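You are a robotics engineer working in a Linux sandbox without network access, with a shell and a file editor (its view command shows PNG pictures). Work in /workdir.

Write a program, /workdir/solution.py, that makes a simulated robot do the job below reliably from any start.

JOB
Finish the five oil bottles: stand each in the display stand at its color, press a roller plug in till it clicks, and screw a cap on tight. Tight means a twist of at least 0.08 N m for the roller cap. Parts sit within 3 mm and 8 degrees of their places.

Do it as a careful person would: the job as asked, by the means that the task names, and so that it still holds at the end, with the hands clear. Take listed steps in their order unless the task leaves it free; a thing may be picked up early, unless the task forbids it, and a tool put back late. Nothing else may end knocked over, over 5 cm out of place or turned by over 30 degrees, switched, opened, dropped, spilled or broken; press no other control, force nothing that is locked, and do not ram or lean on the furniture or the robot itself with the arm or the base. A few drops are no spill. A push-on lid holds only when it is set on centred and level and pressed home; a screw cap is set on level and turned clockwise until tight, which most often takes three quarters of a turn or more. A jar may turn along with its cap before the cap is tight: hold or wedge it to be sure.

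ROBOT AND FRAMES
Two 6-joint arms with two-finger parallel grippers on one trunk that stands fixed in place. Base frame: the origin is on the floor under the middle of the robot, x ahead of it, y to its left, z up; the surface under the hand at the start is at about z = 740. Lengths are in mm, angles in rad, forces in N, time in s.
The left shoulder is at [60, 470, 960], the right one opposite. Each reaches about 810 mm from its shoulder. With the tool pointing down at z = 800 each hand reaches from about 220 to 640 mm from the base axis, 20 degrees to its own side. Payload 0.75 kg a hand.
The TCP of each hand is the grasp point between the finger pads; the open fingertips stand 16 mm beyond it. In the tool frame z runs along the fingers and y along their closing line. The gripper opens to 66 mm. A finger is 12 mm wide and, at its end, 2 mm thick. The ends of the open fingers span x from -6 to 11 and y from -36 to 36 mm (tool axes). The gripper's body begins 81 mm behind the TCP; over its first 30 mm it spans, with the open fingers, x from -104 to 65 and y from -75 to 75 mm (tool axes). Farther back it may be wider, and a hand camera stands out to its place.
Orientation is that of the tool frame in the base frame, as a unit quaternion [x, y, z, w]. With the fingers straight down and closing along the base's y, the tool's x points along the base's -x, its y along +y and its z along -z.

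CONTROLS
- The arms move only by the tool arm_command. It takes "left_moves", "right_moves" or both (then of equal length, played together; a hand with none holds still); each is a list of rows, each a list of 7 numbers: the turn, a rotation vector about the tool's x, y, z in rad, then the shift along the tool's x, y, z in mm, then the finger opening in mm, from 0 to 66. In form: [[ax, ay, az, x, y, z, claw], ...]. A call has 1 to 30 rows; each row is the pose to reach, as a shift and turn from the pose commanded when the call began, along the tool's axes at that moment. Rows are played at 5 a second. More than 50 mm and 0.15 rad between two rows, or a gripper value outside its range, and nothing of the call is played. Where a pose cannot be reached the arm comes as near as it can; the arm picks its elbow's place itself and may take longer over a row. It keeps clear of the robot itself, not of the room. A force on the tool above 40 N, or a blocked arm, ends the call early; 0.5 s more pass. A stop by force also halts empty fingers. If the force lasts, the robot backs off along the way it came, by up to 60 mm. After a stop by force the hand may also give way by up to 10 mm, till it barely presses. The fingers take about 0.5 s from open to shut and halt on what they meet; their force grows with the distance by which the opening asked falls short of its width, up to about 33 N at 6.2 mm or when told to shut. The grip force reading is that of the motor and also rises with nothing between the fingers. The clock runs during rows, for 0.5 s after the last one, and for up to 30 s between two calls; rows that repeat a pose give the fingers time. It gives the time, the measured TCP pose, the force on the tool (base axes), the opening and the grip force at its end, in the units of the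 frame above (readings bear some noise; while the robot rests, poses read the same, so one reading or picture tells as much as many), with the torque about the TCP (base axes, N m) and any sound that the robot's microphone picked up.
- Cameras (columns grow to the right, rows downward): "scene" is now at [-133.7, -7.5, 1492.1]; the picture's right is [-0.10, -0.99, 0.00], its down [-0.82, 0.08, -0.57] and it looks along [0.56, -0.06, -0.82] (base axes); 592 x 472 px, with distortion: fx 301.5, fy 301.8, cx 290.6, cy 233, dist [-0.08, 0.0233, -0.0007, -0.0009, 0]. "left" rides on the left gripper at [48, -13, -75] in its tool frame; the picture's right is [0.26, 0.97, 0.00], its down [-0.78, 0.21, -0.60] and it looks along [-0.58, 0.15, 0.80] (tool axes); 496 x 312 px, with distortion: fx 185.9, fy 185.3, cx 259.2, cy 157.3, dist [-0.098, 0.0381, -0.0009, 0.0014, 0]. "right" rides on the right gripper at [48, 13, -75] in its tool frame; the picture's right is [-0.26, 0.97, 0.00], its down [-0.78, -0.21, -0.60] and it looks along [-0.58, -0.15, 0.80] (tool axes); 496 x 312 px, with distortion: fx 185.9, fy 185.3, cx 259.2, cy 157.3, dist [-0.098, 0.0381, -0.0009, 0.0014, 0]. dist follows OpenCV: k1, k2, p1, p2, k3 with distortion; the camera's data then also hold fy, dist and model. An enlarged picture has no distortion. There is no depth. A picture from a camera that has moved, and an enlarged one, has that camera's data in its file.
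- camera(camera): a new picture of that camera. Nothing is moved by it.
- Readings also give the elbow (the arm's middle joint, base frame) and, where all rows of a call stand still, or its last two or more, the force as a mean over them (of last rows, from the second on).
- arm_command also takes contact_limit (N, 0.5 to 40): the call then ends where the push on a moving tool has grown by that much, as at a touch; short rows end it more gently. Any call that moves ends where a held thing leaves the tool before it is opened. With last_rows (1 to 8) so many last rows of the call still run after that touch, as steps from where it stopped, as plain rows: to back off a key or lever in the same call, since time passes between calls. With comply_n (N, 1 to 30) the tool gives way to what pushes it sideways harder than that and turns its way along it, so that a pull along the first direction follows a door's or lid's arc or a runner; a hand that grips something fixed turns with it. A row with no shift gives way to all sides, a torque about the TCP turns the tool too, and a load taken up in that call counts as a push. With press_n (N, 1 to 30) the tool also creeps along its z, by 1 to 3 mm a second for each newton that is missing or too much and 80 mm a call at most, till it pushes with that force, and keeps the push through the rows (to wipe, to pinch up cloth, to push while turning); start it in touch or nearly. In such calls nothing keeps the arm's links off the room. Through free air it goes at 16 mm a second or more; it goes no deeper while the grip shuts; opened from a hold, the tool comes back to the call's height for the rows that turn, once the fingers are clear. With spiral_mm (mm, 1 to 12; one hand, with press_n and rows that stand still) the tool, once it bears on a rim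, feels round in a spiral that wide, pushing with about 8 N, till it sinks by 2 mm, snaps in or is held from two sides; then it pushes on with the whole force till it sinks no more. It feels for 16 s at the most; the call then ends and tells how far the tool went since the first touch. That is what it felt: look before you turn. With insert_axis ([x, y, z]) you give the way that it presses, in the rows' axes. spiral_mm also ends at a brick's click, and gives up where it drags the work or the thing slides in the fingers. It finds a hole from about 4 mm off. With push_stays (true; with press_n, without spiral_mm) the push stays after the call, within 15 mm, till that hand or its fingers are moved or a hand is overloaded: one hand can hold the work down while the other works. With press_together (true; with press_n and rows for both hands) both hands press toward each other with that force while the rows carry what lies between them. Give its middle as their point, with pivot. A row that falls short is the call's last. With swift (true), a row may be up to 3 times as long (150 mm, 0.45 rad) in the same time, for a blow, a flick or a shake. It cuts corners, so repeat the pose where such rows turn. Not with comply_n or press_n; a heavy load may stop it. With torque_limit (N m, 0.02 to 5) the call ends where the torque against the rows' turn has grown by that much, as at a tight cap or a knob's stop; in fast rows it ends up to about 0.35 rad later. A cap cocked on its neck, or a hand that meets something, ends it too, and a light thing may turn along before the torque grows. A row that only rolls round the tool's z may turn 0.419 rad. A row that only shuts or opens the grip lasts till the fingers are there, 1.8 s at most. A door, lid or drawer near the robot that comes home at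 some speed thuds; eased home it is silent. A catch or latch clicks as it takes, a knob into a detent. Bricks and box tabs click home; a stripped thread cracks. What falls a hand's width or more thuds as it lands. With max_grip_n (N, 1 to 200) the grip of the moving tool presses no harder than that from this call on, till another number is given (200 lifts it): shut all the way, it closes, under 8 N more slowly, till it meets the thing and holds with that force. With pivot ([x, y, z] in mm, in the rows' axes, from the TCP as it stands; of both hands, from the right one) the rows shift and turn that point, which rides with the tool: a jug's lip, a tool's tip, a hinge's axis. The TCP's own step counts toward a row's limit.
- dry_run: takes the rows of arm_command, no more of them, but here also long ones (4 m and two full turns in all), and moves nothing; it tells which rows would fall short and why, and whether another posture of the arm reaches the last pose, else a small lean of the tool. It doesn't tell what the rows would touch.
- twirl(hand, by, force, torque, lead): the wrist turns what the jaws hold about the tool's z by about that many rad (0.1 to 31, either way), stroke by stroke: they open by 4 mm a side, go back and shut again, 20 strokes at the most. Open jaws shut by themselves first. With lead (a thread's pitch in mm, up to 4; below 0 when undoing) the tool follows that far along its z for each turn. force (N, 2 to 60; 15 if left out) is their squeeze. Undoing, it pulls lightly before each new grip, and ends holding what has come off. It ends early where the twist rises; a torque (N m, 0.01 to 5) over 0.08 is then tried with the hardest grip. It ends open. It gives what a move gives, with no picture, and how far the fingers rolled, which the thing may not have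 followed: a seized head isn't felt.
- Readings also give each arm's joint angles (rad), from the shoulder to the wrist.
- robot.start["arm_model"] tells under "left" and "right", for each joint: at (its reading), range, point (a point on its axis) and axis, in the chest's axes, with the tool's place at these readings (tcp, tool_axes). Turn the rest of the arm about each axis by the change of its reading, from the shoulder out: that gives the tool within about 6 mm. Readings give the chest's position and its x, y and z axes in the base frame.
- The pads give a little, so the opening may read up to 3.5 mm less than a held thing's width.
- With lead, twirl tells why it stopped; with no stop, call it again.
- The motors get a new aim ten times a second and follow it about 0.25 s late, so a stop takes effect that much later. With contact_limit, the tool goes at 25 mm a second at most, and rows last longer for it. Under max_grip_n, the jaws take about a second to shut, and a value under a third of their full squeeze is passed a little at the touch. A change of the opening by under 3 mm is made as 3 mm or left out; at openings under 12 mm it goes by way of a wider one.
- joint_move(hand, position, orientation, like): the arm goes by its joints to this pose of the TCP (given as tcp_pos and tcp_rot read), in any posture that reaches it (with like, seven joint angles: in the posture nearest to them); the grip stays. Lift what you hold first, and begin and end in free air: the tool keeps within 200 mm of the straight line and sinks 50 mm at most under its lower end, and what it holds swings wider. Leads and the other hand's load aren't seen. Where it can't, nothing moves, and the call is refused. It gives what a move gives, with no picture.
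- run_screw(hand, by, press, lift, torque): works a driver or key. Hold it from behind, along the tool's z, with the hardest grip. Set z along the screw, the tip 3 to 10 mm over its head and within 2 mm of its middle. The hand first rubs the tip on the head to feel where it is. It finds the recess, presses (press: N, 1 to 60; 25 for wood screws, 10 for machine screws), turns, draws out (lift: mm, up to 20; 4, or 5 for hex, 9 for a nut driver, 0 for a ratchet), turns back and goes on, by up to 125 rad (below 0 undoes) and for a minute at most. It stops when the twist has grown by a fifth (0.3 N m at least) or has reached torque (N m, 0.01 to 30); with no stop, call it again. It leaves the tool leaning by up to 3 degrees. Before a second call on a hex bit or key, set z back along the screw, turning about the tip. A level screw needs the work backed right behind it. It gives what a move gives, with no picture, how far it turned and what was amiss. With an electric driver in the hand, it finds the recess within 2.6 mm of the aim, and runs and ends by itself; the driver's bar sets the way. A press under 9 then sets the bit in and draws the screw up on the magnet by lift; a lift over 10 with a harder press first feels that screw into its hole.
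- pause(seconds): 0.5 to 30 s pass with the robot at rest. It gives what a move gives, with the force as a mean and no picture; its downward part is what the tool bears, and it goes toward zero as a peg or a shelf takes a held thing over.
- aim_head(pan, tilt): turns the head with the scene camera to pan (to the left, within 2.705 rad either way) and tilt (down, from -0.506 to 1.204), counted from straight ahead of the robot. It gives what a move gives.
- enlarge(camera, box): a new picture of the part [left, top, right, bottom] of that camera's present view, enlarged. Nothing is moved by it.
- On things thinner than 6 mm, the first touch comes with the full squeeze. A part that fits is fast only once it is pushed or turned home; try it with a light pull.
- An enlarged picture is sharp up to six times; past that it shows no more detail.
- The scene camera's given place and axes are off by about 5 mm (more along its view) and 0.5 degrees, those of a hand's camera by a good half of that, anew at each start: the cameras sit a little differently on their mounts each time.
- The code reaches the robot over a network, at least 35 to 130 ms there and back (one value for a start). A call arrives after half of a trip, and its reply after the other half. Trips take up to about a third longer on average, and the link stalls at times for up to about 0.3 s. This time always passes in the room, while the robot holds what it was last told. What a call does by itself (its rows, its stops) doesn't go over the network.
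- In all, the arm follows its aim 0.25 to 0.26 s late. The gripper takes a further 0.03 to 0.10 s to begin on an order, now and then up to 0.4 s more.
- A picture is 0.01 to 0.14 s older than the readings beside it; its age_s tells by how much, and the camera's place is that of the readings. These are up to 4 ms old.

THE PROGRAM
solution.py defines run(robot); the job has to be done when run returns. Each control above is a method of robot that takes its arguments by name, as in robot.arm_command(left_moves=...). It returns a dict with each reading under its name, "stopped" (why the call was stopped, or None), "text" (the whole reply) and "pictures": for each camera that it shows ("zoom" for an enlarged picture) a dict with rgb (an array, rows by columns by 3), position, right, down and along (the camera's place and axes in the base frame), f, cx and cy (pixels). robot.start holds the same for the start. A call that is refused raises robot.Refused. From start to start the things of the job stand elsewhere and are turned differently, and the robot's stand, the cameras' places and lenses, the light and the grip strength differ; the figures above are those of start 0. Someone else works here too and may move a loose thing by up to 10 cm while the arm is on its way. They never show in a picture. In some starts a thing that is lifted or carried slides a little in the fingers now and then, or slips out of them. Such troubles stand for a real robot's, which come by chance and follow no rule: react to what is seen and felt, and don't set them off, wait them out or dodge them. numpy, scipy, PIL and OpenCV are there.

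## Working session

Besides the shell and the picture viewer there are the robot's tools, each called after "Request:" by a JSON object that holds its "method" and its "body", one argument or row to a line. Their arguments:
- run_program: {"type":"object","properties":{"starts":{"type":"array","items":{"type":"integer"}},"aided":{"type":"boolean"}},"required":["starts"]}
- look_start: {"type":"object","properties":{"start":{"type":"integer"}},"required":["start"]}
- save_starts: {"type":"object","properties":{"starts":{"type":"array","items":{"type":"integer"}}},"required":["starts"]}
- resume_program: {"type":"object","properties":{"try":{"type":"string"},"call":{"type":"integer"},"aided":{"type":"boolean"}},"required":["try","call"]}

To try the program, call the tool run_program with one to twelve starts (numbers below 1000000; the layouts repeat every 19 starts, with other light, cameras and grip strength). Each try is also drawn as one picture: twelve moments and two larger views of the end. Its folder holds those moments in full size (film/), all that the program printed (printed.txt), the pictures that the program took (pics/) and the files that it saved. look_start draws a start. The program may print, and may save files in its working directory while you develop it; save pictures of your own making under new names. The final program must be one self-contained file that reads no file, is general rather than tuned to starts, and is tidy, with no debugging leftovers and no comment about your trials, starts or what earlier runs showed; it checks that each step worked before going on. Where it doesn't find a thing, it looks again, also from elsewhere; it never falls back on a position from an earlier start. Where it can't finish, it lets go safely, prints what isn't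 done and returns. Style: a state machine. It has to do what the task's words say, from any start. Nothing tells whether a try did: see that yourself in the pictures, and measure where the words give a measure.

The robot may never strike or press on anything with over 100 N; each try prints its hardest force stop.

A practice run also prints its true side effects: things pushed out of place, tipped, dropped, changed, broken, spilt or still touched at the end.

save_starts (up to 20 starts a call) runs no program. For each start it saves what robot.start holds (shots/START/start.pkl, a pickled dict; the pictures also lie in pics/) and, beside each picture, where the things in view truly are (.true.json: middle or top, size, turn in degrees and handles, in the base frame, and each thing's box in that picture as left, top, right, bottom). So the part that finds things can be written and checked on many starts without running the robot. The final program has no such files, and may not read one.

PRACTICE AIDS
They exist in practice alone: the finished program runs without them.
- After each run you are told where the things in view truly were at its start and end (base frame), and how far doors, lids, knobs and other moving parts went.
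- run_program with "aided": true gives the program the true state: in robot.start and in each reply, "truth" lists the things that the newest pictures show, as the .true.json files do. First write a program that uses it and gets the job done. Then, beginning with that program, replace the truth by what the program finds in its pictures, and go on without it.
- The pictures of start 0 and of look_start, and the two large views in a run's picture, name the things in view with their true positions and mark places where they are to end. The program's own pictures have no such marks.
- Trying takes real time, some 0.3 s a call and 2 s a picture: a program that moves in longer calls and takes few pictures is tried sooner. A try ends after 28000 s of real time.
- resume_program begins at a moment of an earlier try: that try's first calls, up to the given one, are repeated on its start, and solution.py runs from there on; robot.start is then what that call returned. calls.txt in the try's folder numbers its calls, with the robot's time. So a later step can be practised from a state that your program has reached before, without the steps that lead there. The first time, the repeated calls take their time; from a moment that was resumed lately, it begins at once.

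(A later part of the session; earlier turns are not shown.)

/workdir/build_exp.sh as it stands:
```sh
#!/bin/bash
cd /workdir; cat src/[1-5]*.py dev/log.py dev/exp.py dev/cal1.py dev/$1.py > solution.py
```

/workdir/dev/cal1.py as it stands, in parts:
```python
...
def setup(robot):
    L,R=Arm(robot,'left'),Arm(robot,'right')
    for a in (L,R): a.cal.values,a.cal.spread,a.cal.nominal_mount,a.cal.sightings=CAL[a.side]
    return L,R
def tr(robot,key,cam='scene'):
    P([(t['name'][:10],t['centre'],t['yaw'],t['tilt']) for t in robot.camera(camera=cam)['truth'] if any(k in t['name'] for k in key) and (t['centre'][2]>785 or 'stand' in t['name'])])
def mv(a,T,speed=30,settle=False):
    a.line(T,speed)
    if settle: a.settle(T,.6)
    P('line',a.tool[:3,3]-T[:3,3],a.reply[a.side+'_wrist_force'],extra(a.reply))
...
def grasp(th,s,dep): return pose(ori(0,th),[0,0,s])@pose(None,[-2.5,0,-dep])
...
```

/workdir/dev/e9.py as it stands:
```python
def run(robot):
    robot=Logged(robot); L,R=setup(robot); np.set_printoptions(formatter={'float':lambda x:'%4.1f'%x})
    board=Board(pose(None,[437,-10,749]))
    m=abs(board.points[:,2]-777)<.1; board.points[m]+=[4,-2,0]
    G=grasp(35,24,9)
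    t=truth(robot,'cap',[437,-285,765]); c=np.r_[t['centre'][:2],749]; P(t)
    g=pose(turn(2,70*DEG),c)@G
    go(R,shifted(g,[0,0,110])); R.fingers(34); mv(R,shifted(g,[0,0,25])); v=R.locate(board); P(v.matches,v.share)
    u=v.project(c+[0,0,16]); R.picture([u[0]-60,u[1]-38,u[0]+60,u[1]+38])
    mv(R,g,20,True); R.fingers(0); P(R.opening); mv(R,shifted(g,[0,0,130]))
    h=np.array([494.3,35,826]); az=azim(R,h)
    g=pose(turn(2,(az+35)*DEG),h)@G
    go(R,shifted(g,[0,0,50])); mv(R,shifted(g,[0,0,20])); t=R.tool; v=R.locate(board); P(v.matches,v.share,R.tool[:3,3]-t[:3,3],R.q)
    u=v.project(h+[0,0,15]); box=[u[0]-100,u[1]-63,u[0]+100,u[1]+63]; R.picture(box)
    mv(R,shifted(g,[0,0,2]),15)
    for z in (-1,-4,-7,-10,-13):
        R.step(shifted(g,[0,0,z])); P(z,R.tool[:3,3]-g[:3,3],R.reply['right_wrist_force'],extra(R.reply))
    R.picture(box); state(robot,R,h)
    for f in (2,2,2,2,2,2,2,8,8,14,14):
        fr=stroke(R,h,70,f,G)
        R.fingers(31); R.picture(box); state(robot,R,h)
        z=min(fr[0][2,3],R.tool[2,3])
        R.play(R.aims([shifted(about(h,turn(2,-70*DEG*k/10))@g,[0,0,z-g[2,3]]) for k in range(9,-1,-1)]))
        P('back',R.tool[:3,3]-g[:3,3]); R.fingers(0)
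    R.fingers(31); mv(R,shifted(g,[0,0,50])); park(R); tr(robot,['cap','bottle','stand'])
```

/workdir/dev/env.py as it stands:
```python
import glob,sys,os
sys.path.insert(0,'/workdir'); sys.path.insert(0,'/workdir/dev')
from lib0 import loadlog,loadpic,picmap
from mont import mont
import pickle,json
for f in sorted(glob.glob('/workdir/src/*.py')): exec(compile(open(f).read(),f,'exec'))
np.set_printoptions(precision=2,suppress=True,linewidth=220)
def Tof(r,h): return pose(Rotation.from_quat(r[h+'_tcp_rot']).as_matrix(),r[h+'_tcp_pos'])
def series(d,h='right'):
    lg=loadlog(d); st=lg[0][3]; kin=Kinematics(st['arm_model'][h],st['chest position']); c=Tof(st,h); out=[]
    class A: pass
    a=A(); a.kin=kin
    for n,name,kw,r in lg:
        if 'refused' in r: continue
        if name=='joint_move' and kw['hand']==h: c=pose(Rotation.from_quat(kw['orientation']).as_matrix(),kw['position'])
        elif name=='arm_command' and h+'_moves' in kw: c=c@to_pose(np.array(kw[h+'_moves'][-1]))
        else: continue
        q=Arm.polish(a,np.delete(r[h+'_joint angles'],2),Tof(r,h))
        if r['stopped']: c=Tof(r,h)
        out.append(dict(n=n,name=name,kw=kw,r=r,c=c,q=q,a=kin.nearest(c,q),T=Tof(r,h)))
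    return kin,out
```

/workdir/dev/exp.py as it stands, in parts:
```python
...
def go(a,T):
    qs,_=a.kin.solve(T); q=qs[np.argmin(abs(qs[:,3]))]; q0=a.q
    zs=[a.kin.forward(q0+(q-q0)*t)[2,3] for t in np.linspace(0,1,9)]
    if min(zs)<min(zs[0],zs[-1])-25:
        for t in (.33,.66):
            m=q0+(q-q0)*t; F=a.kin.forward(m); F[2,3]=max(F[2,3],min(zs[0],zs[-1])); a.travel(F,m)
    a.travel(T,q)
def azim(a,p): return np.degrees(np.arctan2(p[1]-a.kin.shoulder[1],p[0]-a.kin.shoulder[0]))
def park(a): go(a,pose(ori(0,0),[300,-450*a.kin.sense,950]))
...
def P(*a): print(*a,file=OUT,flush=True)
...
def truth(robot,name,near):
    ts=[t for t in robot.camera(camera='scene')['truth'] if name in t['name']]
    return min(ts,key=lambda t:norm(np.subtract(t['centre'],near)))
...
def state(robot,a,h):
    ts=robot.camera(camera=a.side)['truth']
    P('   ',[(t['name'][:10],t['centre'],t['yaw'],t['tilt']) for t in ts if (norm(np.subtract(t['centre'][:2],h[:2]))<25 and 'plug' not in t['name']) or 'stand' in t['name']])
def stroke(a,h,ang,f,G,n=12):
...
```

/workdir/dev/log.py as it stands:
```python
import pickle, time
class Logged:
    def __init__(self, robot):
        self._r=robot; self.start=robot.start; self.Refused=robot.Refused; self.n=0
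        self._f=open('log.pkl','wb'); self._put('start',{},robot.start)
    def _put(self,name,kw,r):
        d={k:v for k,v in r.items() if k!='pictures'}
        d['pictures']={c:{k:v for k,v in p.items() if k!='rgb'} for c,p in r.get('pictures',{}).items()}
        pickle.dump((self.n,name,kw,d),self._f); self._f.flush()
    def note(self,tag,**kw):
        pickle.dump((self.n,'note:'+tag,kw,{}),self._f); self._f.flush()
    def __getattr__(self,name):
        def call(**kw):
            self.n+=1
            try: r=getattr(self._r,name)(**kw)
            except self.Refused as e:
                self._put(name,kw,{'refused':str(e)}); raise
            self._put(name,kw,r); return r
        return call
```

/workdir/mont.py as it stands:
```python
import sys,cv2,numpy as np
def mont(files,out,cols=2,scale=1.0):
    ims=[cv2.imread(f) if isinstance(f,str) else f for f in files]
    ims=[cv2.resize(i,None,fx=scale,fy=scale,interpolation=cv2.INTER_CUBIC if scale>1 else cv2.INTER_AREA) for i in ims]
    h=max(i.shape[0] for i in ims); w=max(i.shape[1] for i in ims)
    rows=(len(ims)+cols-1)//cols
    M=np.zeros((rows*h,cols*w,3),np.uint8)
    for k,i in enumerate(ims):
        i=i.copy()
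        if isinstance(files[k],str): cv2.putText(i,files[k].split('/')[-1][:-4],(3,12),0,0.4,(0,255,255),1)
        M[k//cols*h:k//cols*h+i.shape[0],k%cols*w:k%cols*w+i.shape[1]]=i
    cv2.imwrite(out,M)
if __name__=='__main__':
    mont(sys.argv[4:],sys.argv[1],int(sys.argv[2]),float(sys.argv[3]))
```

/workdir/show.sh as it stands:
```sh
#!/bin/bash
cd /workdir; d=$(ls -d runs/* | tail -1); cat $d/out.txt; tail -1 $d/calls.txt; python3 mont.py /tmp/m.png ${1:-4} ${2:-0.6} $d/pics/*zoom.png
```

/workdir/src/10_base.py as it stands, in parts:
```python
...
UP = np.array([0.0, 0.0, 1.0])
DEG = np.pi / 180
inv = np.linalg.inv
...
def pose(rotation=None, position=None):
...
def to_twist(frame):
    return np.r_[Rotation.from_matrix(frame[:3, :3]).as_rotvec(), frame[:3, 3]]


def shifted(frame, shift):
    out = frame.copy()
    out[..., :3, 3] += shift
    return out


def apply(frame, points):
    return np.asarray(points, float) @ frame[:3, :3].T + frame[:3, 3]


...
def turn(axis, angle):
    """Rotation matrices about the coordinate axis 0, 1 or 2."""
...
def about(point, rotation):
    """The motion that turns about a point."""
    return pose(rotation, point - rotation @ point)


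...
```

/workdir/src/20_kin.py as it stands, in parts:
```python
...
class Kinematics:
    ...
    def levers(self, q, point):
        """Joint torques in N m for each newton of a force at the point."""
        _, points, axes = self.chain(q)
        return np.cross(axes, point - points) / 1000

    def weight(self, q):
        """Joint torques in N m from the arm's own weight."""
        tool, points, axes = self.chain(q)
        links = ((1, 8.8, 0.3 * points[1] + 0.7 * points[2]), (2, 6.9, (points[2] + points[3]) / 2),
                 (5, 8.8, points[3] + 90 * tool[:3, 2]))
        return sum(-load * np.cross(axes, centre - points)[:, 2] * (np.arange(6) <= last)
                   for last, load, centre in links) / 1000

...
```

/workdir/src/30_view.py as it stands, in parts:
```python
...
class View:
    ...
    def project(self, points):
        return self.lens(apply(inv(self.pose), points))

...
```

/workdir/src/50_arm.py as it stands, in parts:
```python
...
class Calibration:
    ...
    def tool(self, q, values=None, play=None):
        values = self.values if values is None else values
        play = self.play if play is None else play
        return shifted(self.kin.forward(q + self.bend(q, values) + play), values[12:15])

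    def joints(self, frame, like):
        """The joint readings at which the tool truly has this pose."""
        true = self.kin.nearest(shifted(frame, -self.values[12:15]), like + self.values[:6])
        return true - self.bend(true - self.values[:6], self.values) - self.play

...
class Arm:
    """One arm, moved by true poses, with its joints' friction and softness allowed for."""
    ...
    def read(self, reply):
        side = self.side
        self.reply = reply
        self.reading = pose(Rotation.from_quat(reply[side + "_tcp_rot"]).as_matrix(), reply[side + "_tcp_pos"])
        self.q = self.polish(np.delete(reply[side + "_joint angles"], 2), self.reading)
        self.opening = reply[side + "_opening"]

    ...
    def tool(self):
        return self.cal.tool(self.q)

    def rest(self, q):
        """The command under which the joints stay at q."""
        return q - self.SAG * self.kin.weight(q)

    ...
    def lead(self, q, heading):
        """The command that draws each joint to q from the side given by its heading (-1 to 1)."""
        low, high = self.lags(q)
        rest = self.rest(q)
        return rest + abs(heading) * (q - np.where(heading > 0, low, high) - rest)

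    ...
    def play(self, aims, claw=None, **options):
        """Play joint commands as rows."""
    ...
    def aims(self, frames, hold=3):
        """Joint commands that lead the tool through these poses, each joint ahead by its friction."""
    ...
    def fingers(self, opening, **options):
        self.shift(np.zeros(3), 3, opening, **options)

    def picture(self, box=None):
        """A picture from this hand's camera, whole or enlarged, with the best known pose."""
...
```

```bash
cd /workdir && ./show.sh
```

```text
{'name': 'roller cap', 'centre': [437.0, -285.0, 765.0], 'size': [22.0, 21.0, 32.0], 'yaw': 0.0, 'tilt': 0, 'foot_top_z': [749.0, 781.0]}
line [ 0.9 -0.3  0.7] [3.1, 1.6, 3.9] 
122 0.8356164383561644
line [-0.4 -0.3  0.2] [-3.3, 1.1, -4.3] 
0.0
line [-0.2  1.2  0.3] [0.6, 0.8, -7.4] 
line [-0.8  0.4 -1.0] [4.4, 3.2, 3.7] 
233 0.7898305084745763 [ 1.6 -0.9 -1.0] [ 0.8  0.9  0.8  0.4  1.0 -0.9]
line [-0.3  0.9  0.5] [3.9, 3.9, 6.1] 
-1 [ 0.8  1.7  2.6] [10.0, 10.7, 9.6] 
-4 [ 1.0  1.7  1.4] [13.9, 13.1, 10.4] 
-7 [ 1.3  2.0  1.7] [-16.4, -14.6, 4.5] 
-10 [ 2.3  2.9  1.5] [11.1, 9.0, 12.7] 
-13 [ 2.9  3.6  1.2] [11.8, 10.9, 12.8] 
    [('mint blend', [495.0, 36.0, 792.0], 109.0, 3), ('display st', [487.0, -12.0, 763.0], -90.0, 0)]
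stroke 2 [-0.7 -0.9 -0.9] [-3.0 -5.8 11.3 11.1 -6.6  2.5] [-11.48, -19.11, 4.68] [0.2, -0.05, 0.14] 
    [('mint blend', [495.0, 51.0, 792.0], 105.0, 4), ('display st', [487.0, 2.0, 763.0], -89.0, 0)]
back [ 0.3  0.0  1.5]
stroke 2 [-3.3 -0.8 -8.2] [ 1.3  9.3  2.6 11.2  3.7  0.8] [-11.89, -19.63, 0.39] [0.22, -0.01, 0.13] 
    [('mint blend', [494.0, 53.0, 792.0], 102.0, 5), ('display st', [487.0, 4.0, 763.0], -89.0, 0)]
back [-0.1  0.5 -7.4]
stroke 2 [-3.0 -1.0 -7.4] [-1.3  3.6 11.0 16.5 -5.4  0.3] [-11.81, -19.18, 1.02] [0.21, -0.08, 0.13] 
    [('mint blend', [495.0, 54.0, 792.0], 102.0, 6), ('display st', [487.0, 5.0, 763.0], -89.0, 0)]
back [-1.1 -0.5 -10.4]
stroke 2 [-3.1 -0.4 -8.3] [ 1.3 13.2 -5.1 13.5  7.9  1.2] [-10.19, -17.02, 1.76] [-0.19, 0.18, -0.09] 
    [('mint blend', [490.0, 58.0, 792.0], 103.0, 5), ('display st', [484.0, 8.0, 763.0], -88.0, 0)]
back [ 0.4 -0.6 -17.0]
stroke 2 [-3.8 -1.0 -7.8] [ 1.7  5.9  8.4 10.2 -0.0  1.4] [-11.65, -19.36, 1.25] [0.22, -0.04, 0.09] 
    [('mint blend', [490.0, 58.0, 792.0], 103.0, 5), ('display st', [484.0, 8.0, 763.0], -88.0, 0)]
back [ 0.7 -0.0 -18.2]
stroke 2 [-3.1 -0.9 -7.4] [ 0.9  7.6  3.7 11.6  1.9  1.0] [-11.41, -19.25, 1.54] [0.23, 0.01, 0.08] 
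    [('mint blend', [490.0, 58.0, 792.0], 103.0, 6), ('display st', [484.0, 9.0, 763.0], -88.0, 0)]
back [ 0.8 -0.4 -21.9]
stroke 2 [-3.5 -0.9 -7.8] [ 2.4  8.7  3.2  7.4  3.9  3.3] [-11.65, -19.27, 1.46] [0.17, -0.02, 0.13] 
    [('mint blend', [489.0, 58.0, 792.0], 101.0, 6), ('display st', [484.0, 9.0, 763.0], -88.0, 0)]
back [-0.1 -0.3 -26.2]
stroke 8 [-11.5 -6.0 -29.6] [-3.4 31.8  8.3 64.9 14.2 -0.0] [-11.82, -19.71, 3.76] [0.28, -0.04, 0.17] 
    [('rose blend', [513.0, 32.0, 791.0], -95.0, 0), ('display st', [509.0, 25.0, 763.0], -36.0, 0)]
back [ 1.3 -2.0 -43.9]
stroke 8 [-4.1 -8.0 -19.6] [-13.0 16.9 11.9 54.6  3.2 -4.3] [-7.77, -17.47, 8.12] [0.19, -0.09, 0.1] 
    [('rose blend', [517.0, 45.0, 791.0], -94.0, 0), ('display st', [512.0, 39.0, 763.0], -35.0, 0)]
back [ 1.5 -2.2 -59.3]
stroke 14 [ 0.6 -7.8 -4.9] [-22.5 -2.4 -0.5 79.9 16.3 -6.0] [-7.46, -20.22, 24.37] [0.1, -0.04, 0.09] 
    [('display st', [512.0, 40.0, 763.0], -36.0, 0)]
back [ 0.7 -1.6 -59.6]
stroke 14 [-0.3 -7.6 -6.1] [-22.6 -5.8 10.6 81.1  5.0 -4.0] [-5.25, -18.59, 23.0] [0.19, -0.09, 0.16] 
    [('display st', [512.0, 41.0, 763.0], -36.0, 0)]
back [ 1.6 -1.8 -60.1]
line [-0.4  0.0 -0.3] [-2.0, -1.7, -6.1] 
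[('mint blend', [480.0, 76.0, 791.0], 155.0, 0), ('rose blend', [517.0, 49.0, 791.0], -92.0, 0), ('lemon blen', [555.0, 21.0, 791.0], -51.0, 0)]
275 416.4 s camera
```

View /tmp/m.png

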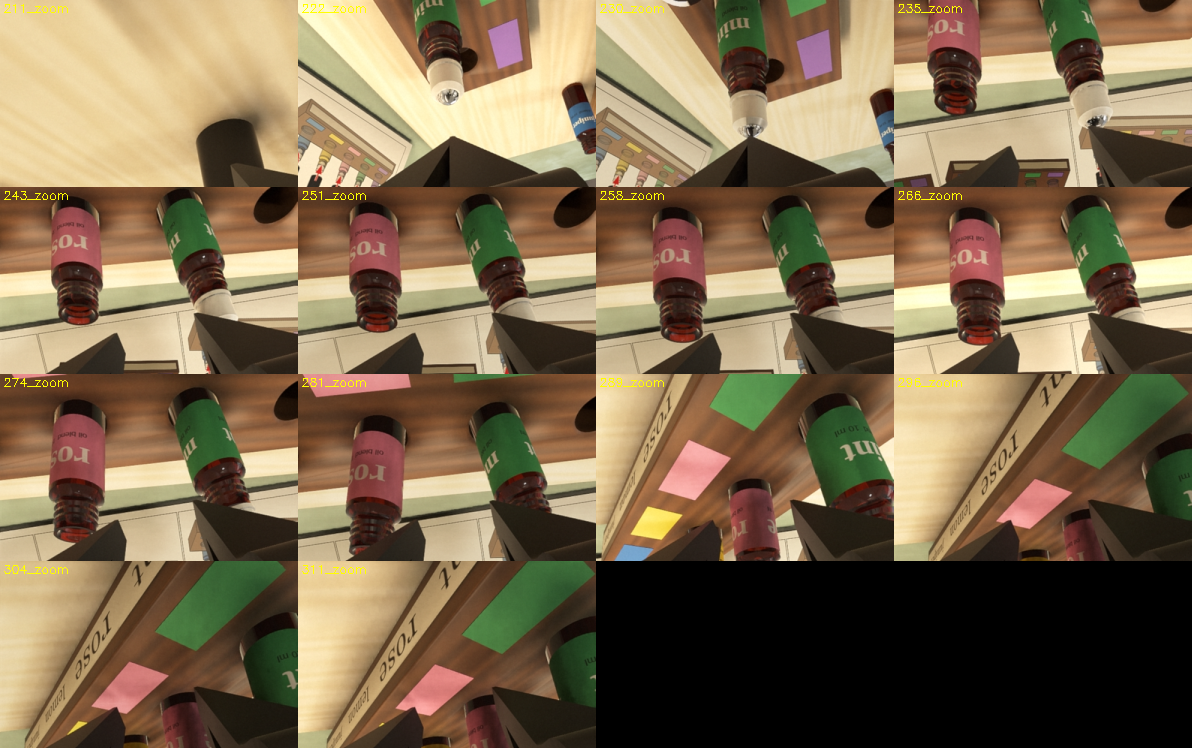

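```bash
cd /workdir && python3 - <<'E'
s=open('dev/e9.py').read()
s=s.replace("""    go(R,shifted(g,[0,0,110])); R.fingers(34); mv(R,shifted(g,[0,0,25])); v=""","""    go(R,shifted(g,[0,0,110])); R.fingers(34); mv(R,shifted(g,[0,0,40]))
    t=truth(robot,'cap',[437,-235,765]); c=np.r_[t['centre'][:2],749]; P(t); g=pose(turn(2,70*DEG),c)@G; mv(R,shifted(g,[0,0,40])); v=""")
s=s.replace("P(R.opening); mv","P(R.opening); assert R.opening>10; mv")
open('dev/e9.py','w').write(s)
E
./build_exp.sh e9
```

```text
(no output)
```

Request:
{"method": "resume_program", "body": {
  "try": "runs/020_start1",
  "call": 168,
  "aided": true
}}

```text
start 1: the program ran to its end; ended at 418 s after 110 calls; force stops 0; side effects: none; picture: runs/022_start1/film.png
truly, at the start (base frame, mm): lavender blend bottle middle [308.0, 154.0, 783.0], turned 16.0 degrees; mint blend bottle middle [405.0, 263.0, 783.0], turned 121.0 degrees; rose blend bottle middle [380.0, 6.0, 783.0], turned -163.0 degrees; lemon blend bottle middle [331.0, 240.0, 783.0], turned -94.0 degrees; juniper blend bottle middle [410.0, 189.0, 783.0], turned 103.0 degrees; roller plug middle [370.0, -64.0, 756.0], turned -65.0 degrees; roller cap middle [426.0, -158.0, 759.0], turned -6.0 degrees; roller plug middle [397.0, -116.0, 756.0], turned -97.0 degrees; roller cap middle [437.0, -235.0, 765.0], turned 0.0 degrees; roller plug middle [327.0, -191.0, 756.0], turned -21.0 degrees; roller cap middle [437.0, -285.0, 765.0], turned 0.0 degrees; roller plug middle [406.0, -210.0, 756.0], turned 88.0 degrees; roller cap middle [529.0, -192.0, 759.0], turned -27.0 degrees; roller plug middle [352.0, -345.0, 747.0], turned -125.0 degrees; roller cap middle [594.0, -251.0, 750.0], turned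 88.0 degrees; display stand middle [482.0, -10.0, 763.0], turned -90.0 degrees
truly, at the end (base frame, mm): lavender blend bottle middle [308.0, 154.0, 783.0], turned 16.0 degrees; mint blend bottle middle [498.0, 38.0, 791.0], turned -64.0 degrees; rose blend bottle middle [498.0, -9.0, 791.0], turned -155.0 degrees; lemon blend bottle middle [497.0, -56.0, 791.0], turned -106.0 degrees; juniper blend bottle middle [410.0, 189.0, 783.0], turned 103.0 degrees; roller plug middle [370.0, -64.0, 756.0], turned -65.0 degrees; roller cap middle [426.0, -158.0, 759.0], turned -6.0 degrees; roller cap middle [498.0, 38.0, 830.0], turned -58.0 degrees; roller plug middle [327.0, -191.0, 756.0], turned -21.0 degrees; roller cap middle [532.0, -261.0, 765.0], turned 1.0 degrees; roller plug middle [406.0, -210.0, 756.0], turned 88.0 degrees; roller cap middle [529.0, -192.0, 759.0], turned -27.0 degrees; roller plug middle [352.0, -345.0, 747.0], turned -125.0 degrees; roller cap middle [594.0, -251.0, 750.0], turned 88.0 degrees
```

```bash
cd /workdir && ./show.sh
```

```text
{'name': 'roller cap', 'centre': [437.0, -285.0, 765.0], 'size': [22.0, 21.0, 32.0], 'yaw': 0.0, 'tilt': 0, 'foot_top_z': [749.0, 781.0]}
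line [ 1.0 -0.5  1.5] [3.2, 0.3, 3.8] 
{'name': 'roller cap', 'centre': [437.0, -235.0, 765.0], 'size': [22.0, 21.0, 32.0], 'yaw': 0.0, 'tilt': 0, 'foot_top_z': [749.0, 781.0]}
line [-0.3 -0.4 -0.5] [-9.2, -4.3, 3.4] 
141 0.698019801980198
line [ 0.8  0.1  0.2] [1.4, -1.1, 0.1] 
19.8
line [ 0.4  0.9  0.4] [2.9, 1.2, -4.4] 
line [-0.2  0.2 -1.3] [3.8, 3.5, 4.4] 
212 0.7851851851851852 [ 1.4 -0.4 -1.1] [ 0.8  0.9  0.8  0.5  0.9 -0.9]
line [-2.2  0.1 -3.8] [-8.2, -6.7, 1.8] 
-1 [ 0.9  0.3 -0.7] [-6.7, -5.9, 2.0] 
-4 [-0.2 -0.0 -4.3] [9.7, 8.2, 2.4] 
-7 [-0.1 -0.3 -6.9] [3.4, 2.7, 5.9] 
-10 [ 0.9  0.8 -7.1] [-18.7, -16.3, 4.2] 
-13 [ 1.5  2.2 -7.2] [9.1, 7.2, 9.5] 
    [('mint blend', [496.0, 36.0, 791.0], 109.0, 0), ('roller cap', [496.0, 36.0, 835.0], 13.0, 0), ('display st', [488.0, -11.0, 763.0], -90.0, 0)]
stroke 2 [-0.1 -0.1  0.2] [-0.4  0.5 -2.8  3.6  3.3 -3.5] [-12.22, -20.04, 6.31] [0.0, 0.07, 0.15] 
    [('mint blend', [496.0, 36.0, 791.0], 73.0, 0), ('roller cap', [496.0, 36.0, 835.0], -57.0, 0), ('display st', [488.0, -11.0, 763.0], -90.0, 0)]
back [ 0.3 -0.5 -7.9]
stroke 2 [-1.4  0.7 -0.6] [ 1.1 -1.9  4.8  4.3 -3.6  9.8] [-10.92, -17.46, 3.55] [0.24, -0.03, 0.12] 
    [('mint blend', [497.0, 36.0, 791.0], 28.0, 0), ('roller cap', [497.0, 36.0, 834.0], -126.0, 0), ('display st', [488.0, -11.0, 763.0], -90.0, 0)]
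back [ 0.4 -0.1 -7.5]
stroke 2 [-0.8  0.4 -1.0] [-0.2 -1.3  5.0  4.7 -5.6  4.4] [-10.31, -17.85, 4.35] [0.04, -0.01, 0.11] 
    [('mint blend', [497.0, 35.0, 791.0], 12.0, 0), ('roller cap', [497.0, 35.0, 834.0], 163.0, 0), ('display st', [488.0, -11.0, 763.0], -90.0, 0)]
back [ 1.1  0.1 -8.2]
stroke 2 [-0.5  0.3 -1.1] [-0.8  2.1 -2.4  8.0  0.9 -3.6] [-10.44, -17.83, 4.4] [0.15, -0.04, 0.12] 
    [('mint blend', [497.0, 36.0, 791.0], -7.0, 0), ('roller cap', [497.0, 36.0, 834.0], 91.0, 0), ('display st', [488.0, -11.0, 763.0], -90.0, 0)]
back [ 0.3 -0.6 -10.5]
stroke 2 [-1.1  0.6 -0.9] [ 1.2  0.4  1.2  2.7 -0.8  6.9] [-10.46, -17.32, 3.69] [0.23, -0.08, 0.14] 
    [('mint blend', [497.0, 36.0, 791.0], -30.0, 0), ('roller cap', [497.0, 36.0, 833.0], 20.0, 0), ('display st', [488.0, -11.0, 763.0], -90.0, 0)]
back [ 0.3  0.7 -11.8]
stroke 2 [-1.0 -0.3 -1.0] [-0.4 -5.7 13.9  2.3 -10.4  6.7] [-9.84, -17.19, 4.07] [0.23, -0.1, 0.16] 
    [('mint blend', [496.0, 35.0, 791.0], -45.0, 0), ('roller cap', [496.0, 35.0, 833.0], -51.0, 0), ('display st', [488.0, -11.0, 763.0], -90.0, 0)]
back [-0.0 -0.5 -11.9]
stroke 2 [-0.6  0.4 -1.0] [-0.2  1.4 -0.9  5.6 -0.2 -1.4] [-9.79, -17.81, 3.62] [0.25, -0.09, 0.11] 
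    [('mint blend', [496.0, 35.0, 791.0], -63.0, 0), ('roller cap', [496.0, 35.0, 832.0], -122.0, 0), ('display st', [488.0, -11.0, 763.0], -90.0, 0)]
back [ 1.0 -0.9 -12.5]
stroke 8 [-1.7 -0.7 -1.5] [-8.0 -3.7  2.1 43.0  0.6 -6.7] [-6.05, -13.73, 13.49] [0.23, -0.19, 0.1] 
    [('mint blend', [497.0, 35.0, 791.0], -64.0, 0), ('roller cap', [497.0, 35.0, 832.0], 166.0, 0), ('display st', [489.0, -12.0, 763.0], -90.0, 0)]
back [ 0.4 -0.2 -12.5]
stroke 8 [-1.5 -1.5 -2.1] [-8.7 -3.0  1.9 42.8  3.3 -3.6] [-5.93, -13.94, 13.5] [0.15, -0.2, 0.13] 
    [('mint blend', [499.0, 36.0, 791.0], -65.0, 0), ('roller cap', [499.0, 36.0, 831.0], 95.0, 0), ('display st', [490.0, -11.0, 763.0], -91.0, 0)]
back [ 0.6  0.4 -12.6]
stroke 14 [-4.5 -1.9 -5.5] [-14.0 -1.5 -0.2 83.6  9.8 -2.5] [-6.31, -16.41, 20.78] [0.23, -0.3, 0.11] 
    [('mint blend', [505.0, 36.0, 791.0], -63.0, 0), ('roller cap', [505.0, 36.0, 831.0], 17.0, 0), ('display st', [494.0, -11.0, 763.0], -93.0, 0)]
back [ 1.1  0.6 -15.6]
stroke 14 [-5.8 -0.1 -3.8] [-11.6 -5.3  2.0 85.9  6.0 -1.9] [-7.68, -17.33, 22.58] [0.13, -0.26, 0.13] 
    [('mint blend', [502.0, 37.0, 791.0], -61.0, 0), ('roller cap', [502.0, 37.0, 830.0], -54.0, 0), ('display st', [493.0, -10.0, 763.0], -92.0, 0)]
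back [ 0.7  0.1 -15.7]
line [ 1.0  0.6  2.3] [8.6, 7.2, -4.5] 
[('mint blend', [498.0, 38.0, 791.0], -64.0, 0), ('rose blend', [498.0, -9.0, 791.0], -155.0, 0), ('lemon blen', [497.0, -56.0, 791.0], -106.0, 0), ('roller cap', [498.0, 38.0, 830.0], -58.0, 0)]
278 418.4 s camera
```

View /tmp/m.png

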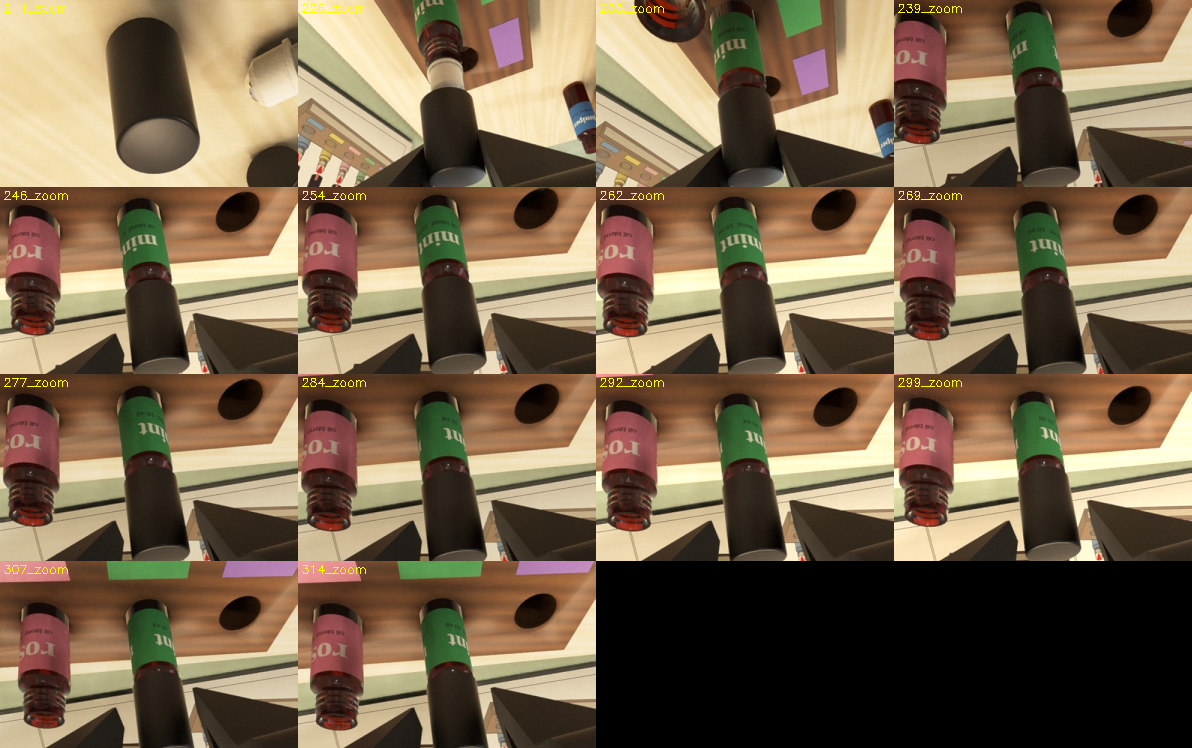

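```bash
cd /workdir && cat > /tmp/a.py <<'E'
exec(open('/workdir/dev/env.py').read())
np.set_printoptions(formatter={'float':lambda x:'%5.1f'%x})
for d in ('runs/019_start1','runs/020_start1','runs/022_start1'):
    kin,S=series(d)
    for s in S:
        F=s['r'].get('right_mean force')
        if F and F[2]>9.9 and s['T'][2,3]>820:
            lev=kin.levers(s['q'],apply(s['T'],[2.5,0,12]))
            print(s['n'],np.array(F),'tau',lev[:,2]*(F[2]-4),'lag',(s['q']-s['a']-Arm.SAG*kin.weight(s['q']))*1000)
E
python3 /tmp/a.py
```

```text
21 [  0.4   1.8  12.9] tau [  0.0  -5.9  -3.6  -0.7   0.1   0.0] lag [  1.0 -43.3 -14.6 -22.6  -0.3   5.7]
22 [  1.0   1.3  15.2] tau [  0.0  -7.4  -4.5  -0.8   0.1   0.0] lag [  0.8 -52.0 -17.3 -15.6   0.2  -7.9]
23 [ -1.3   0.1  20.6] tau [  0.0 -10.9  -6.6  -1.2   0.2   0.0] lag [  1.4 -69.4 -19.1 -18.0   1.1  -3.4]
24 [ -3.8  -3.9  25.1] tau [  0.0 -13.9  -8.4  -1.6   0.3   0.0] lag [  3.4 -83.4 -22.7 -24.0   5.9  -1.6]
28 [ -0.8  -1.5  10.2] tau [  0.0  -4.1  -2.5  -0.5   0.1   0.0] lag [  2.3 -35.0 -10.7  -0.5   4.6  -9.7]
29 [ -0.2   1.6  11.9] tau [  0.0  -5.2  -3.1  -0.6   0.1   0.0] lag [  2.7 -40.3 -12.6  -7.7   2.5  -4.2]
61 [  0.2  -1.9  12.8] tau [  0.0  -5.5  -3.3  -0.6   0.5   0.0] lag [ -1.4 -40.5 -10.2 -28.8   9.3   9.8]
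62 [ -2.5  -5.6  17.8] tau [  0.0  -8.6  -5.2  -1.0   0.7   0.0] lag [ -2.6 -52.6 -12.1 -14.3   8.9  -6.0]
63 [ -3.1  -4.8  20.6] tau [  0.0 -10.4  -6.3  -1.2   0.8   0.0] lag [ -3.4 -63.6 -14.5  -9.7   8.4 -13.1]
64 [ -3.7  -7.2  24.5] tau [  0.0 -12.8  -7.8  -1.4   1.0   0.0] lag [ -4.0 -72.3 -17.9 -16.1  10.7 -12.9]
65 [  0.3  -0.5  25.1] tau [  0.0 -13.2  -8.0  -1.5   1.1   0.0] lag [ -4.7 -80.1 -19.9 -37.8  10.3   9.3]
98 [ -2.0  -3.5  12.4] tau [  0.0  -4.9  -3.0  -0.6   0.6   0.0] lag [ -0.1 -32.4 -13.2  -5.2   8.6  -9.1]
99 [ -0.9  -1.0  14.8] tau [  0.0  -6.3  -3.9  -0.7   0.8   0.0] lag [ -0.7 -40.4 -17.5 -11.1  10.0 -10.7]
100 [ -0.3  -1.1  18.8] tau [  0.0  -8.7  -5.3  -1.0   1.1   0.0] lag [ -1.6 -48.5 -22.2 -13.2  10.8 -10.6]
101 [  3.1   2.1  21.0] tau [  0.0 -10.0  -6.1  -1.1   1.3   0.0] lag [ -2.2 -56.1 -26.3 -22.3  13.0   1.8]
102 [  4.7   4.4  22.9] tau [  0.0 -11.1  -6.8  -1.2   1.5   0.0] lag [ -2.8 -63.9 -29.2 -36.4  14.5   8.7]
103 [  3.2   1.6  26.5] tau [  0.0 -13.2  -8.1  -1.5   1.7  -0.0] lag [ -3.6 -74.2 -31.6 -31.9  14.6 -11.5]
27 [ 10.3   8.6  10.8] tau [  0.0  -4.6  -2.7   0.5  -0.5  -0.0] lag [ -1.9 -25.8  -3.5  10.6 -10.4  -2.1]
79 [ -6.0 -13.7  13.5] tau [  0.0  -6.3  -3.7  -0.7  -0.7   0.0] lag [-10.5 -54.3   0.0 -17.1 -14.0 -10.9]
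86 [ -5.9 -13.9  13.5] tau [  0.0  -6.3  -3.6  -0.7  -0.7   0.0] lag [-11.2 -53.5  -0.2 -17.4 -11.3  -7.8]
93 [ -6.3 -16.4  20.8] tau [  0.0 -11.1  -6.4  -1.1  -1.3   0.0] lag [-16.5 -76.8 -12.2 -23.6 -13.9  -7.6]
100 [ -7.7 -17.3  22.6] tau [  0.0 -12.3  -7.1  -1.3  -1.4   0.0] lag [-14.1 -80.7 -10.0 -22.5 -17.4  -6.9]
```

```bash
cd /workdir && sed -i 's/STIFFNESS = np.array(.*/STIFFNESS = np.array([170.0, 200, 400, 75, 140, 20])/' src/50_arm.py && cat > dev/e10.py <<'E'
def run(robot):
    robot=Logged(robot); L,R=setup(robot); np.set_printoptions(formatter={'float':lambda x:'%4.1f'%x})
    G=grasp(35,23,9)
    h=np.array([497,38.3,815]); az=azim(R,h)
    g=pose(turn(2,(az+35)*DEG),h)@G
    go(R,shifted(g,[0,0,50])); R.fingers(31); mv(R,g); v=R.picture()
    u=v.project(h+[0,0,-5]); box=[u[0]-70,u[1]-44,u[0]+70,u[1]+44]
    for f in (4,4,4,4,4,8,8,12,12,16,16):
        R.fingers(0)
        fr=stroke(R,h,70,f,G)
        R.fingers(31); R.picture(box); state(robot,R,h)
        R.play(R.aims([about(h,turn(2,-70*DEG*k/10))@g for k in range(9,-1,-1)]))
    R.fingers(31); mv(R,shifted(g,[0,0,50])); park(R); tr(robot,['cap','bottle','stand'])
E
./build_exp.sh e10
```

```text
(no output)
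```

Request:
{"method": "resume_program", "body": {
  "try": "runs/022_start1",
  "call": 277,
  "aided": true
}}

```text
start 1: the program ran to its end; ended at 553 s after 87 calls; force stops 0; side effects: none; picture: runs/023_start1/film.png
truly, at the start (base frame, mm): lavender blend bottle middle [308.0, 154.0, 783.0], turned 16.0 degrees; mint blend bottle middle [405.0, 263.0, 783.0], turned 121.0 degrees; rose blend bottle middle [380.0, 6.0, 783.0], turned -163.0 degrees; lemon blend bottle middle [331.0, 240.0, 783.0], turned -94.0 degrees; juniper blend bottle middle [410.0, 189.0, 783.0], turned 103.0 degrees; roller plug middle [370.0, -64.0, 756.0], turned -65.0 degrees; roller cap middle [426.0, -158.0, 759.0], turned -6.0 degrees; roller plug middle [397.0, -116.0, 756.0], turned -97.0 degrees; roller cap middle [437.0, -235.0, 765.0], turned 0.0 degrees; roller plug middle [327.0, -191.0, 756.0], turned -21.0 degrees; roller cap middle [437.0, -285.0, 765.0], turned 0.0 degrees; roller plug middle [406.0, -210.0, 756.0], turned 88.0 degrees; roller cap middle [529.0, -192.0, 759.0], turned -27.0 degrees; roller plug middle [352.0, -345.0, 747.0], turned -125.0 degrees; roller cap middle [594.0, -251.0, 750.0], turned 88.0 degrees; display stand middle [482.0, -10.0, 763.0], turned -90.0 degrees
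truly, at the end (base frame, mm): lavender blend bottle middle [308.0, 154.0, 783.0], turned 16.0 degrees; mint blend bottle middle [498.0, 38.0, 791.0], turned -12.0 degrees; rose blend bottle middle [497.0, -9.0, 791.0], turned -155.0 degrees; lemon blend bottle middle [497.0, -56.0, 791.0], turned -106.0 degrees; juniper blend bottle middle [410.0, 189.0, 783.0], turned 103.0 degrees; roller plug middle [370.0, -64.0, 756.0], turned -65.0 degrees; roller cap middle [426.0, -158.0, 759.0], turned -6.0 degrees; roller cap middle [498.0, 38.0, 829.0], turned -96.0 degrees; roller plug middle [327.0, -191.0, 756.0], turned -21.0 degrees; roller cap middle [532.0, -261.0, 765.0], turned 1.0 degrees; roller plug middle [406.0, -210.0, 756.0], turned 88.0 degrees; roller cap middle [529.0, -192.0, 759.0], turned -27.0 degrees; roller plug middle [352.0, -345.0, 747.0], turned -125.0 degrees; roller cap middle [594.0, -251.0, 750.0], turned 88.0 degrees
```

```bash
cd /workdir && ./show.sh 4 0.5
```

```text
line [-0.5 -0.3 -0.3] [3.6, 3.9, 3.8] 
stroke 4 [-0.1  0.5 -1.2] [ 1.5  1.0  3.9 -6.9 -6.1  2.3] [-10.88, -17.55, 4.88] [0.14, -0.12, 0.14] 
    [('mint blend', [498.0, 37.0, 791.0], -74.0, 0), ('roller cap', [498.0, 37.0, 830.0], -128.0, 0), ('display st', [489.0, -9.0, 763.0], -91.0, 0)]
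stroke 4 [ 0.6 -0.3 -0.6] [ 0.4  0.7  2.3 -7.3 -2.9  5.3] [-11.29, -18.8, 5.54] [0.13, -0.01, 0.14] 
    [('mint blend', [497.0, 37.0, 791.0], -128.0, 0), ('roller cap', [497.0, 37.0, 830.0], 162.0, 0), ('display st', [489.0, -9.0, 763.0], -91.0, 0)]
stroke 4 [ 0.7 -0.8 -0.6] [-1.1  0.5  1.3 -2.3 -0.9 -0.0] [-10.23, -17.9, 5.61] [0.19, -0.07, 0.12] 
    [('mint blend', [497.0, 37.0, 791.0], 163.0, 0), ('roller cap', [497.0, 37.0, 830.0], 91.0, 0), ('display st', [489.0, -9.0, 763.0], -91.0, 0)]
stroke 4 [ 1.0 -0.5 -0.8] [-0.8  1.1  2.0 -5.2 -3.8 -4.7] [-11.56, -19.02, 6.09] [0.1, 0.06, 0.13] 
    [('mint blend', [498.0, 38.0, 791.0], 93.0, 0), ('roller cap', [498.0, 38.0, 830.0], 21.0, 0), ('display st', [489.0, -9.0, 763.0], -91.0, 0)]
stroke 4 [ 0.7 -0.6 -0.7] [-0.4 -0.5  5.0 -6.5 -5.0  2.4] [-11.52, -19.06, 5.72] [0.09, 0.04, 0.14] 
    [('mint blend', [497.0, 38.0, 791.0], 23.0, 0), ('roller cap', [497.0, 38.0, 830.0], -49.0, 0), ('display st', [489.0, -9.0, 763.0], -91.0, 0)]
stroke 8 [-0.3  0.7 -1.1] [ 1.6  3.8 -3.5 -2.3  0.7 -6.9] [-10.09, -15.87, 10.09] [0.23, -0.03, 0.14] 
    [('mint blend', [498.0, 38.0, 791.0], -40.0, 0), ('roller cap', [498.0, 38.0, 830.0], -119.0, 0), ('display st', [489.0, -9.0, 763.0], -91.0, 0)]
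stroke 8 [ 0.1 -0.1 -0.7] [ 1.0  0.7  2.1 -6.1 -2.0 -3.7] [-10.08, -15.78, 10.13] [0.21, 0.03, 0.08] 
    [('mint blend', [498.0, 38.0, 791.0], -110.0, 0), ('roller cap', [498.0, 38.0, 830.0], 171.0, 0), ('display st', [489.0, -9.0, 763.0], -91.0, 0)]
stroke 12 [ 0.5  0.2 -0.9] [-1.4  0.0  3.5  1.3 -7.5 -1.5] [-8.3, -15.1, 14.75] [0.21, 0.0, 0.12] 
    [('mint blend', [498.0, 38.0, 791.0], -177.0, 0), ('roller cap', [498.0, 38.0, 829.0], 102.0, 0), ('display st', [489.0, -9.0, 763.0], -91.0, 0)]
stroke 12 [-0.7  0.2 -1.2] [ 2.6 -2.9 12.5 -11.8 -10.7 13.2] [-9.35, -14.3, 14.19] [0.21, 0.01, 0.16] 
    [('mint blend', [497.0, 38.0, 791.0], 114.0, 0), ('roller cap', [497.0, 38.0, 829.0], 33.0, 0), ('display st', [489.0, -9.0, 763.0], -91.0, 0)]
stroke 16 [ 0.2  0.5 -1.7] [ 0.9  2.5  2.5 -6.0 -6.5  4.7] [-9.05, -14.33, 18.56] [0.22, -0.03, 0.12] 
    [('mint blend', [498.0, 38.0, 791.0], 49.0, 0), ('roller cap', [498.0, 38.0, 829.0], -35.0, 0), ('display st', [489.0, -9.0, 763.0], -91.0, 0)]
stroke 16 [ 0.2  0.4 -2.3] [ 0.5  3.8  1.5 -4.3 -6.0  5.9] [-7.9, -14.8, 17.33] [0.28, -0.07, 0.13] 
    [('mint blend', [498.0, 38.0, 791.0], -12.0, 0), ('roller cap', [498.0, 38.0, 829.0], -96.0, 0), ('display st', [489.0, -9.0, 763.0], -91.0, 0)]
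line [ 1.1  0.7  3.0] [12.2, 11.0, -2.7] 
[('mint blend', [498.0, 38.0, 791.0], -12.0, 0), ('rose blend', [497.0, -9.0, 791.0], -155.0, 0), ('lemon blen', [497.0, -56.0, 791.0], -106.0, 0), ('roller cap', [498.0, 38.0, 829.0], -96.0, 0)]
364 553.3 s camera
```

View /tmp/m.png

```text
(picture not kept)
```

```bash
cd /workdir && cat >> dev/exp.py <<'E'
def stroke2(a,ang,f,G,lim,n=14,pre=0):
    T0=a.tool; pt=apply(inv(G),[0,0,24]); p0=apply(T0,pt)
    frames=[about(p0,turn(2,-ang*DEG*k/n))@T0 for k in range(n+1)]
    path=[a.q]
    for F in frames: path.append(a.cal.joints(F,path[-1]))
    path=path[1:]; aims=[]
    for q,dq in zip(path,np.gradient(path,axis=0)):
        aims.append(a.lead(q,np.clip(dq/.0004,-1,1))+a.kin.levers(q+a.cal.values[:6],p0)@(-f*UP)/a.STIFFNESS)
    a.play(aims[:1]*2+aims[1:pre+1]); m0=a.reply[a.side+'_ft_torque']
    try: a.play(aims[pre+1:],torque_limit=lim)
    except Trouble: pass
    P('f',f,'lim',lim,'turned %.1f'%(to_twist(a.tool@inv(T0))[2]/DEG),apply(a.tool,pt)-p0,m0,a.reply[a.side+'_ft_torque'],a.reply['stopped'])
    a.play([a.rest(a.q)]*2)
E
cat > dev/e10.py <<'E'
def run(robot):
    robot=Logged(robot); L,R=setup(robot); np.set_printoptions(formatter={'float':lambda x:'%4.1f'%x})
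    G=grasp(35,23,9)
    h=np.array([497,38.3,814]); az=azim(R,h)
    g=pose(turn(2,(az+15)*DEG),h)@G
    go(R,shifted(g,[0,0,50])); R.fingers(31); mv(R,g); v=R.picture()
    for f,lims in ((0,(.03,.06,.1,.15)),(4,(.03,.06,.1,.15)),(10,(.03,.06,.1,.15)),(16,(.06,.1,.15,.2))):
      for lim in lims:
        if f: R.fingers(0)
        stroke2(R,30,f,G,lim)
        R.fingers(31)
        d=to_twist(R.tool@inv(g))[2]
        R.play(R.aims([about(h,turn(2,d*k/6))@g for k in range(5,-1,-1)]))
    state(robot,R,h)
E
./build_exp.sh e10
```

```text
(no output)
```

Request:
{"method": "resume_program", "body": {
  "try": "runs/023_start1",
  "call": 363,
  "aided": true
}}

```text
start 1: the program ran to its end; ended at 737 s after 99 calls; force stops 0; side effects: none; picture: runs/024_start1/film.png
truly, at the start (base frame, mm): lavender blend bottle middle [308.0, 154.0, 783.0], turned 16.0 degrees; mint blend bottle middle [405.0, 263.0, 783.0], turned 121.0 degrees; rose blend bottle middle [380.0, 6.0, 783.0], turned -163.0 degrees; lemon blend bottle middle [331.0, 240.0, 783.0], turned -94.0 degrees; juniper blend bottle middle [410.0, 189.0, 783.0], turned 103.0 degrees; roller plug middle [370.0, -64.0, 756.0], turned -65.0 degrees; roller cap middle [426.0, -158.0, 759.0], turned -6.0 degrees; roller plug middle [397.0, -116.0, 756.0], turned -97.0 degrees; roller cap middle [437.0, -235.0, 765.0], turned 0.0 degrees; roller plug middle [327.0, -191.0, 756.0], turned -21.0 degrees; roller cap middle [437.0, -285.0, 765.0], turned 0.0 degrees; roller plug middle [406.0, -210.0, 756.0], turned 88.0 degrees; roller cap middle [529.0, -192.0, 759.0], turned -27.0 degrees; roller plug middle [352.0, -345.0, 747.0], turned -125.0 degrees; roller cap middle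 [594.0, -251.0, 750.0], turned 88.0 degrees; display stand middle [482.0, -10.0, 763.0], turned -90.0 degrees
truly, at the end (base frame, mm): lavender blend bottle middle [308.0, 154.0, 783.0], turned 16.0 degrees; mint blend bottle middle [498.0, 39.0, 791.0], turned 0.0 degrees; rose blend bottle middle [498.0, -9.0, 791.0], turned -155.0 degrees; lemon blend bottle middle [497.0, -56.0, 791.0], turned -106.0 degrees; juniper blend bottle middle [410.0, 189.0, 783.0], turned 103.0 degrees; roller plug middle [370.0, -64.0, 756.0], turned -65.0 degrees; roller cap middle [426.0, -158.0, 759.0], turned -6.0 degrees; roller cap middle [498.0, 39.0, 829.0], turned -84.0 degrees; roller plug middle [327.0, -191.0, 756.0], turned -21.0 degrees; roller cap middle [532.0, -261.0, 765.0], turned 1.0 degrees; roller plug middle [406.0, -210.0, 756.0], turned 88.0 degrees; roller cap middle [529.0, -192.0, 759.0], turned -27.0 degrees; roller plug middle [352.0, -345.0, 747.0], turned -125.0 degrees; roller cap middle [594.0, -251.0, 750.0], turned 88.0 degrees; display stand middle [490.0, -8.0, 763.0], turned -91.0 degrees; bottling board middle [437.0, -10.0, 752.0], turned -90.0 degrees
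```

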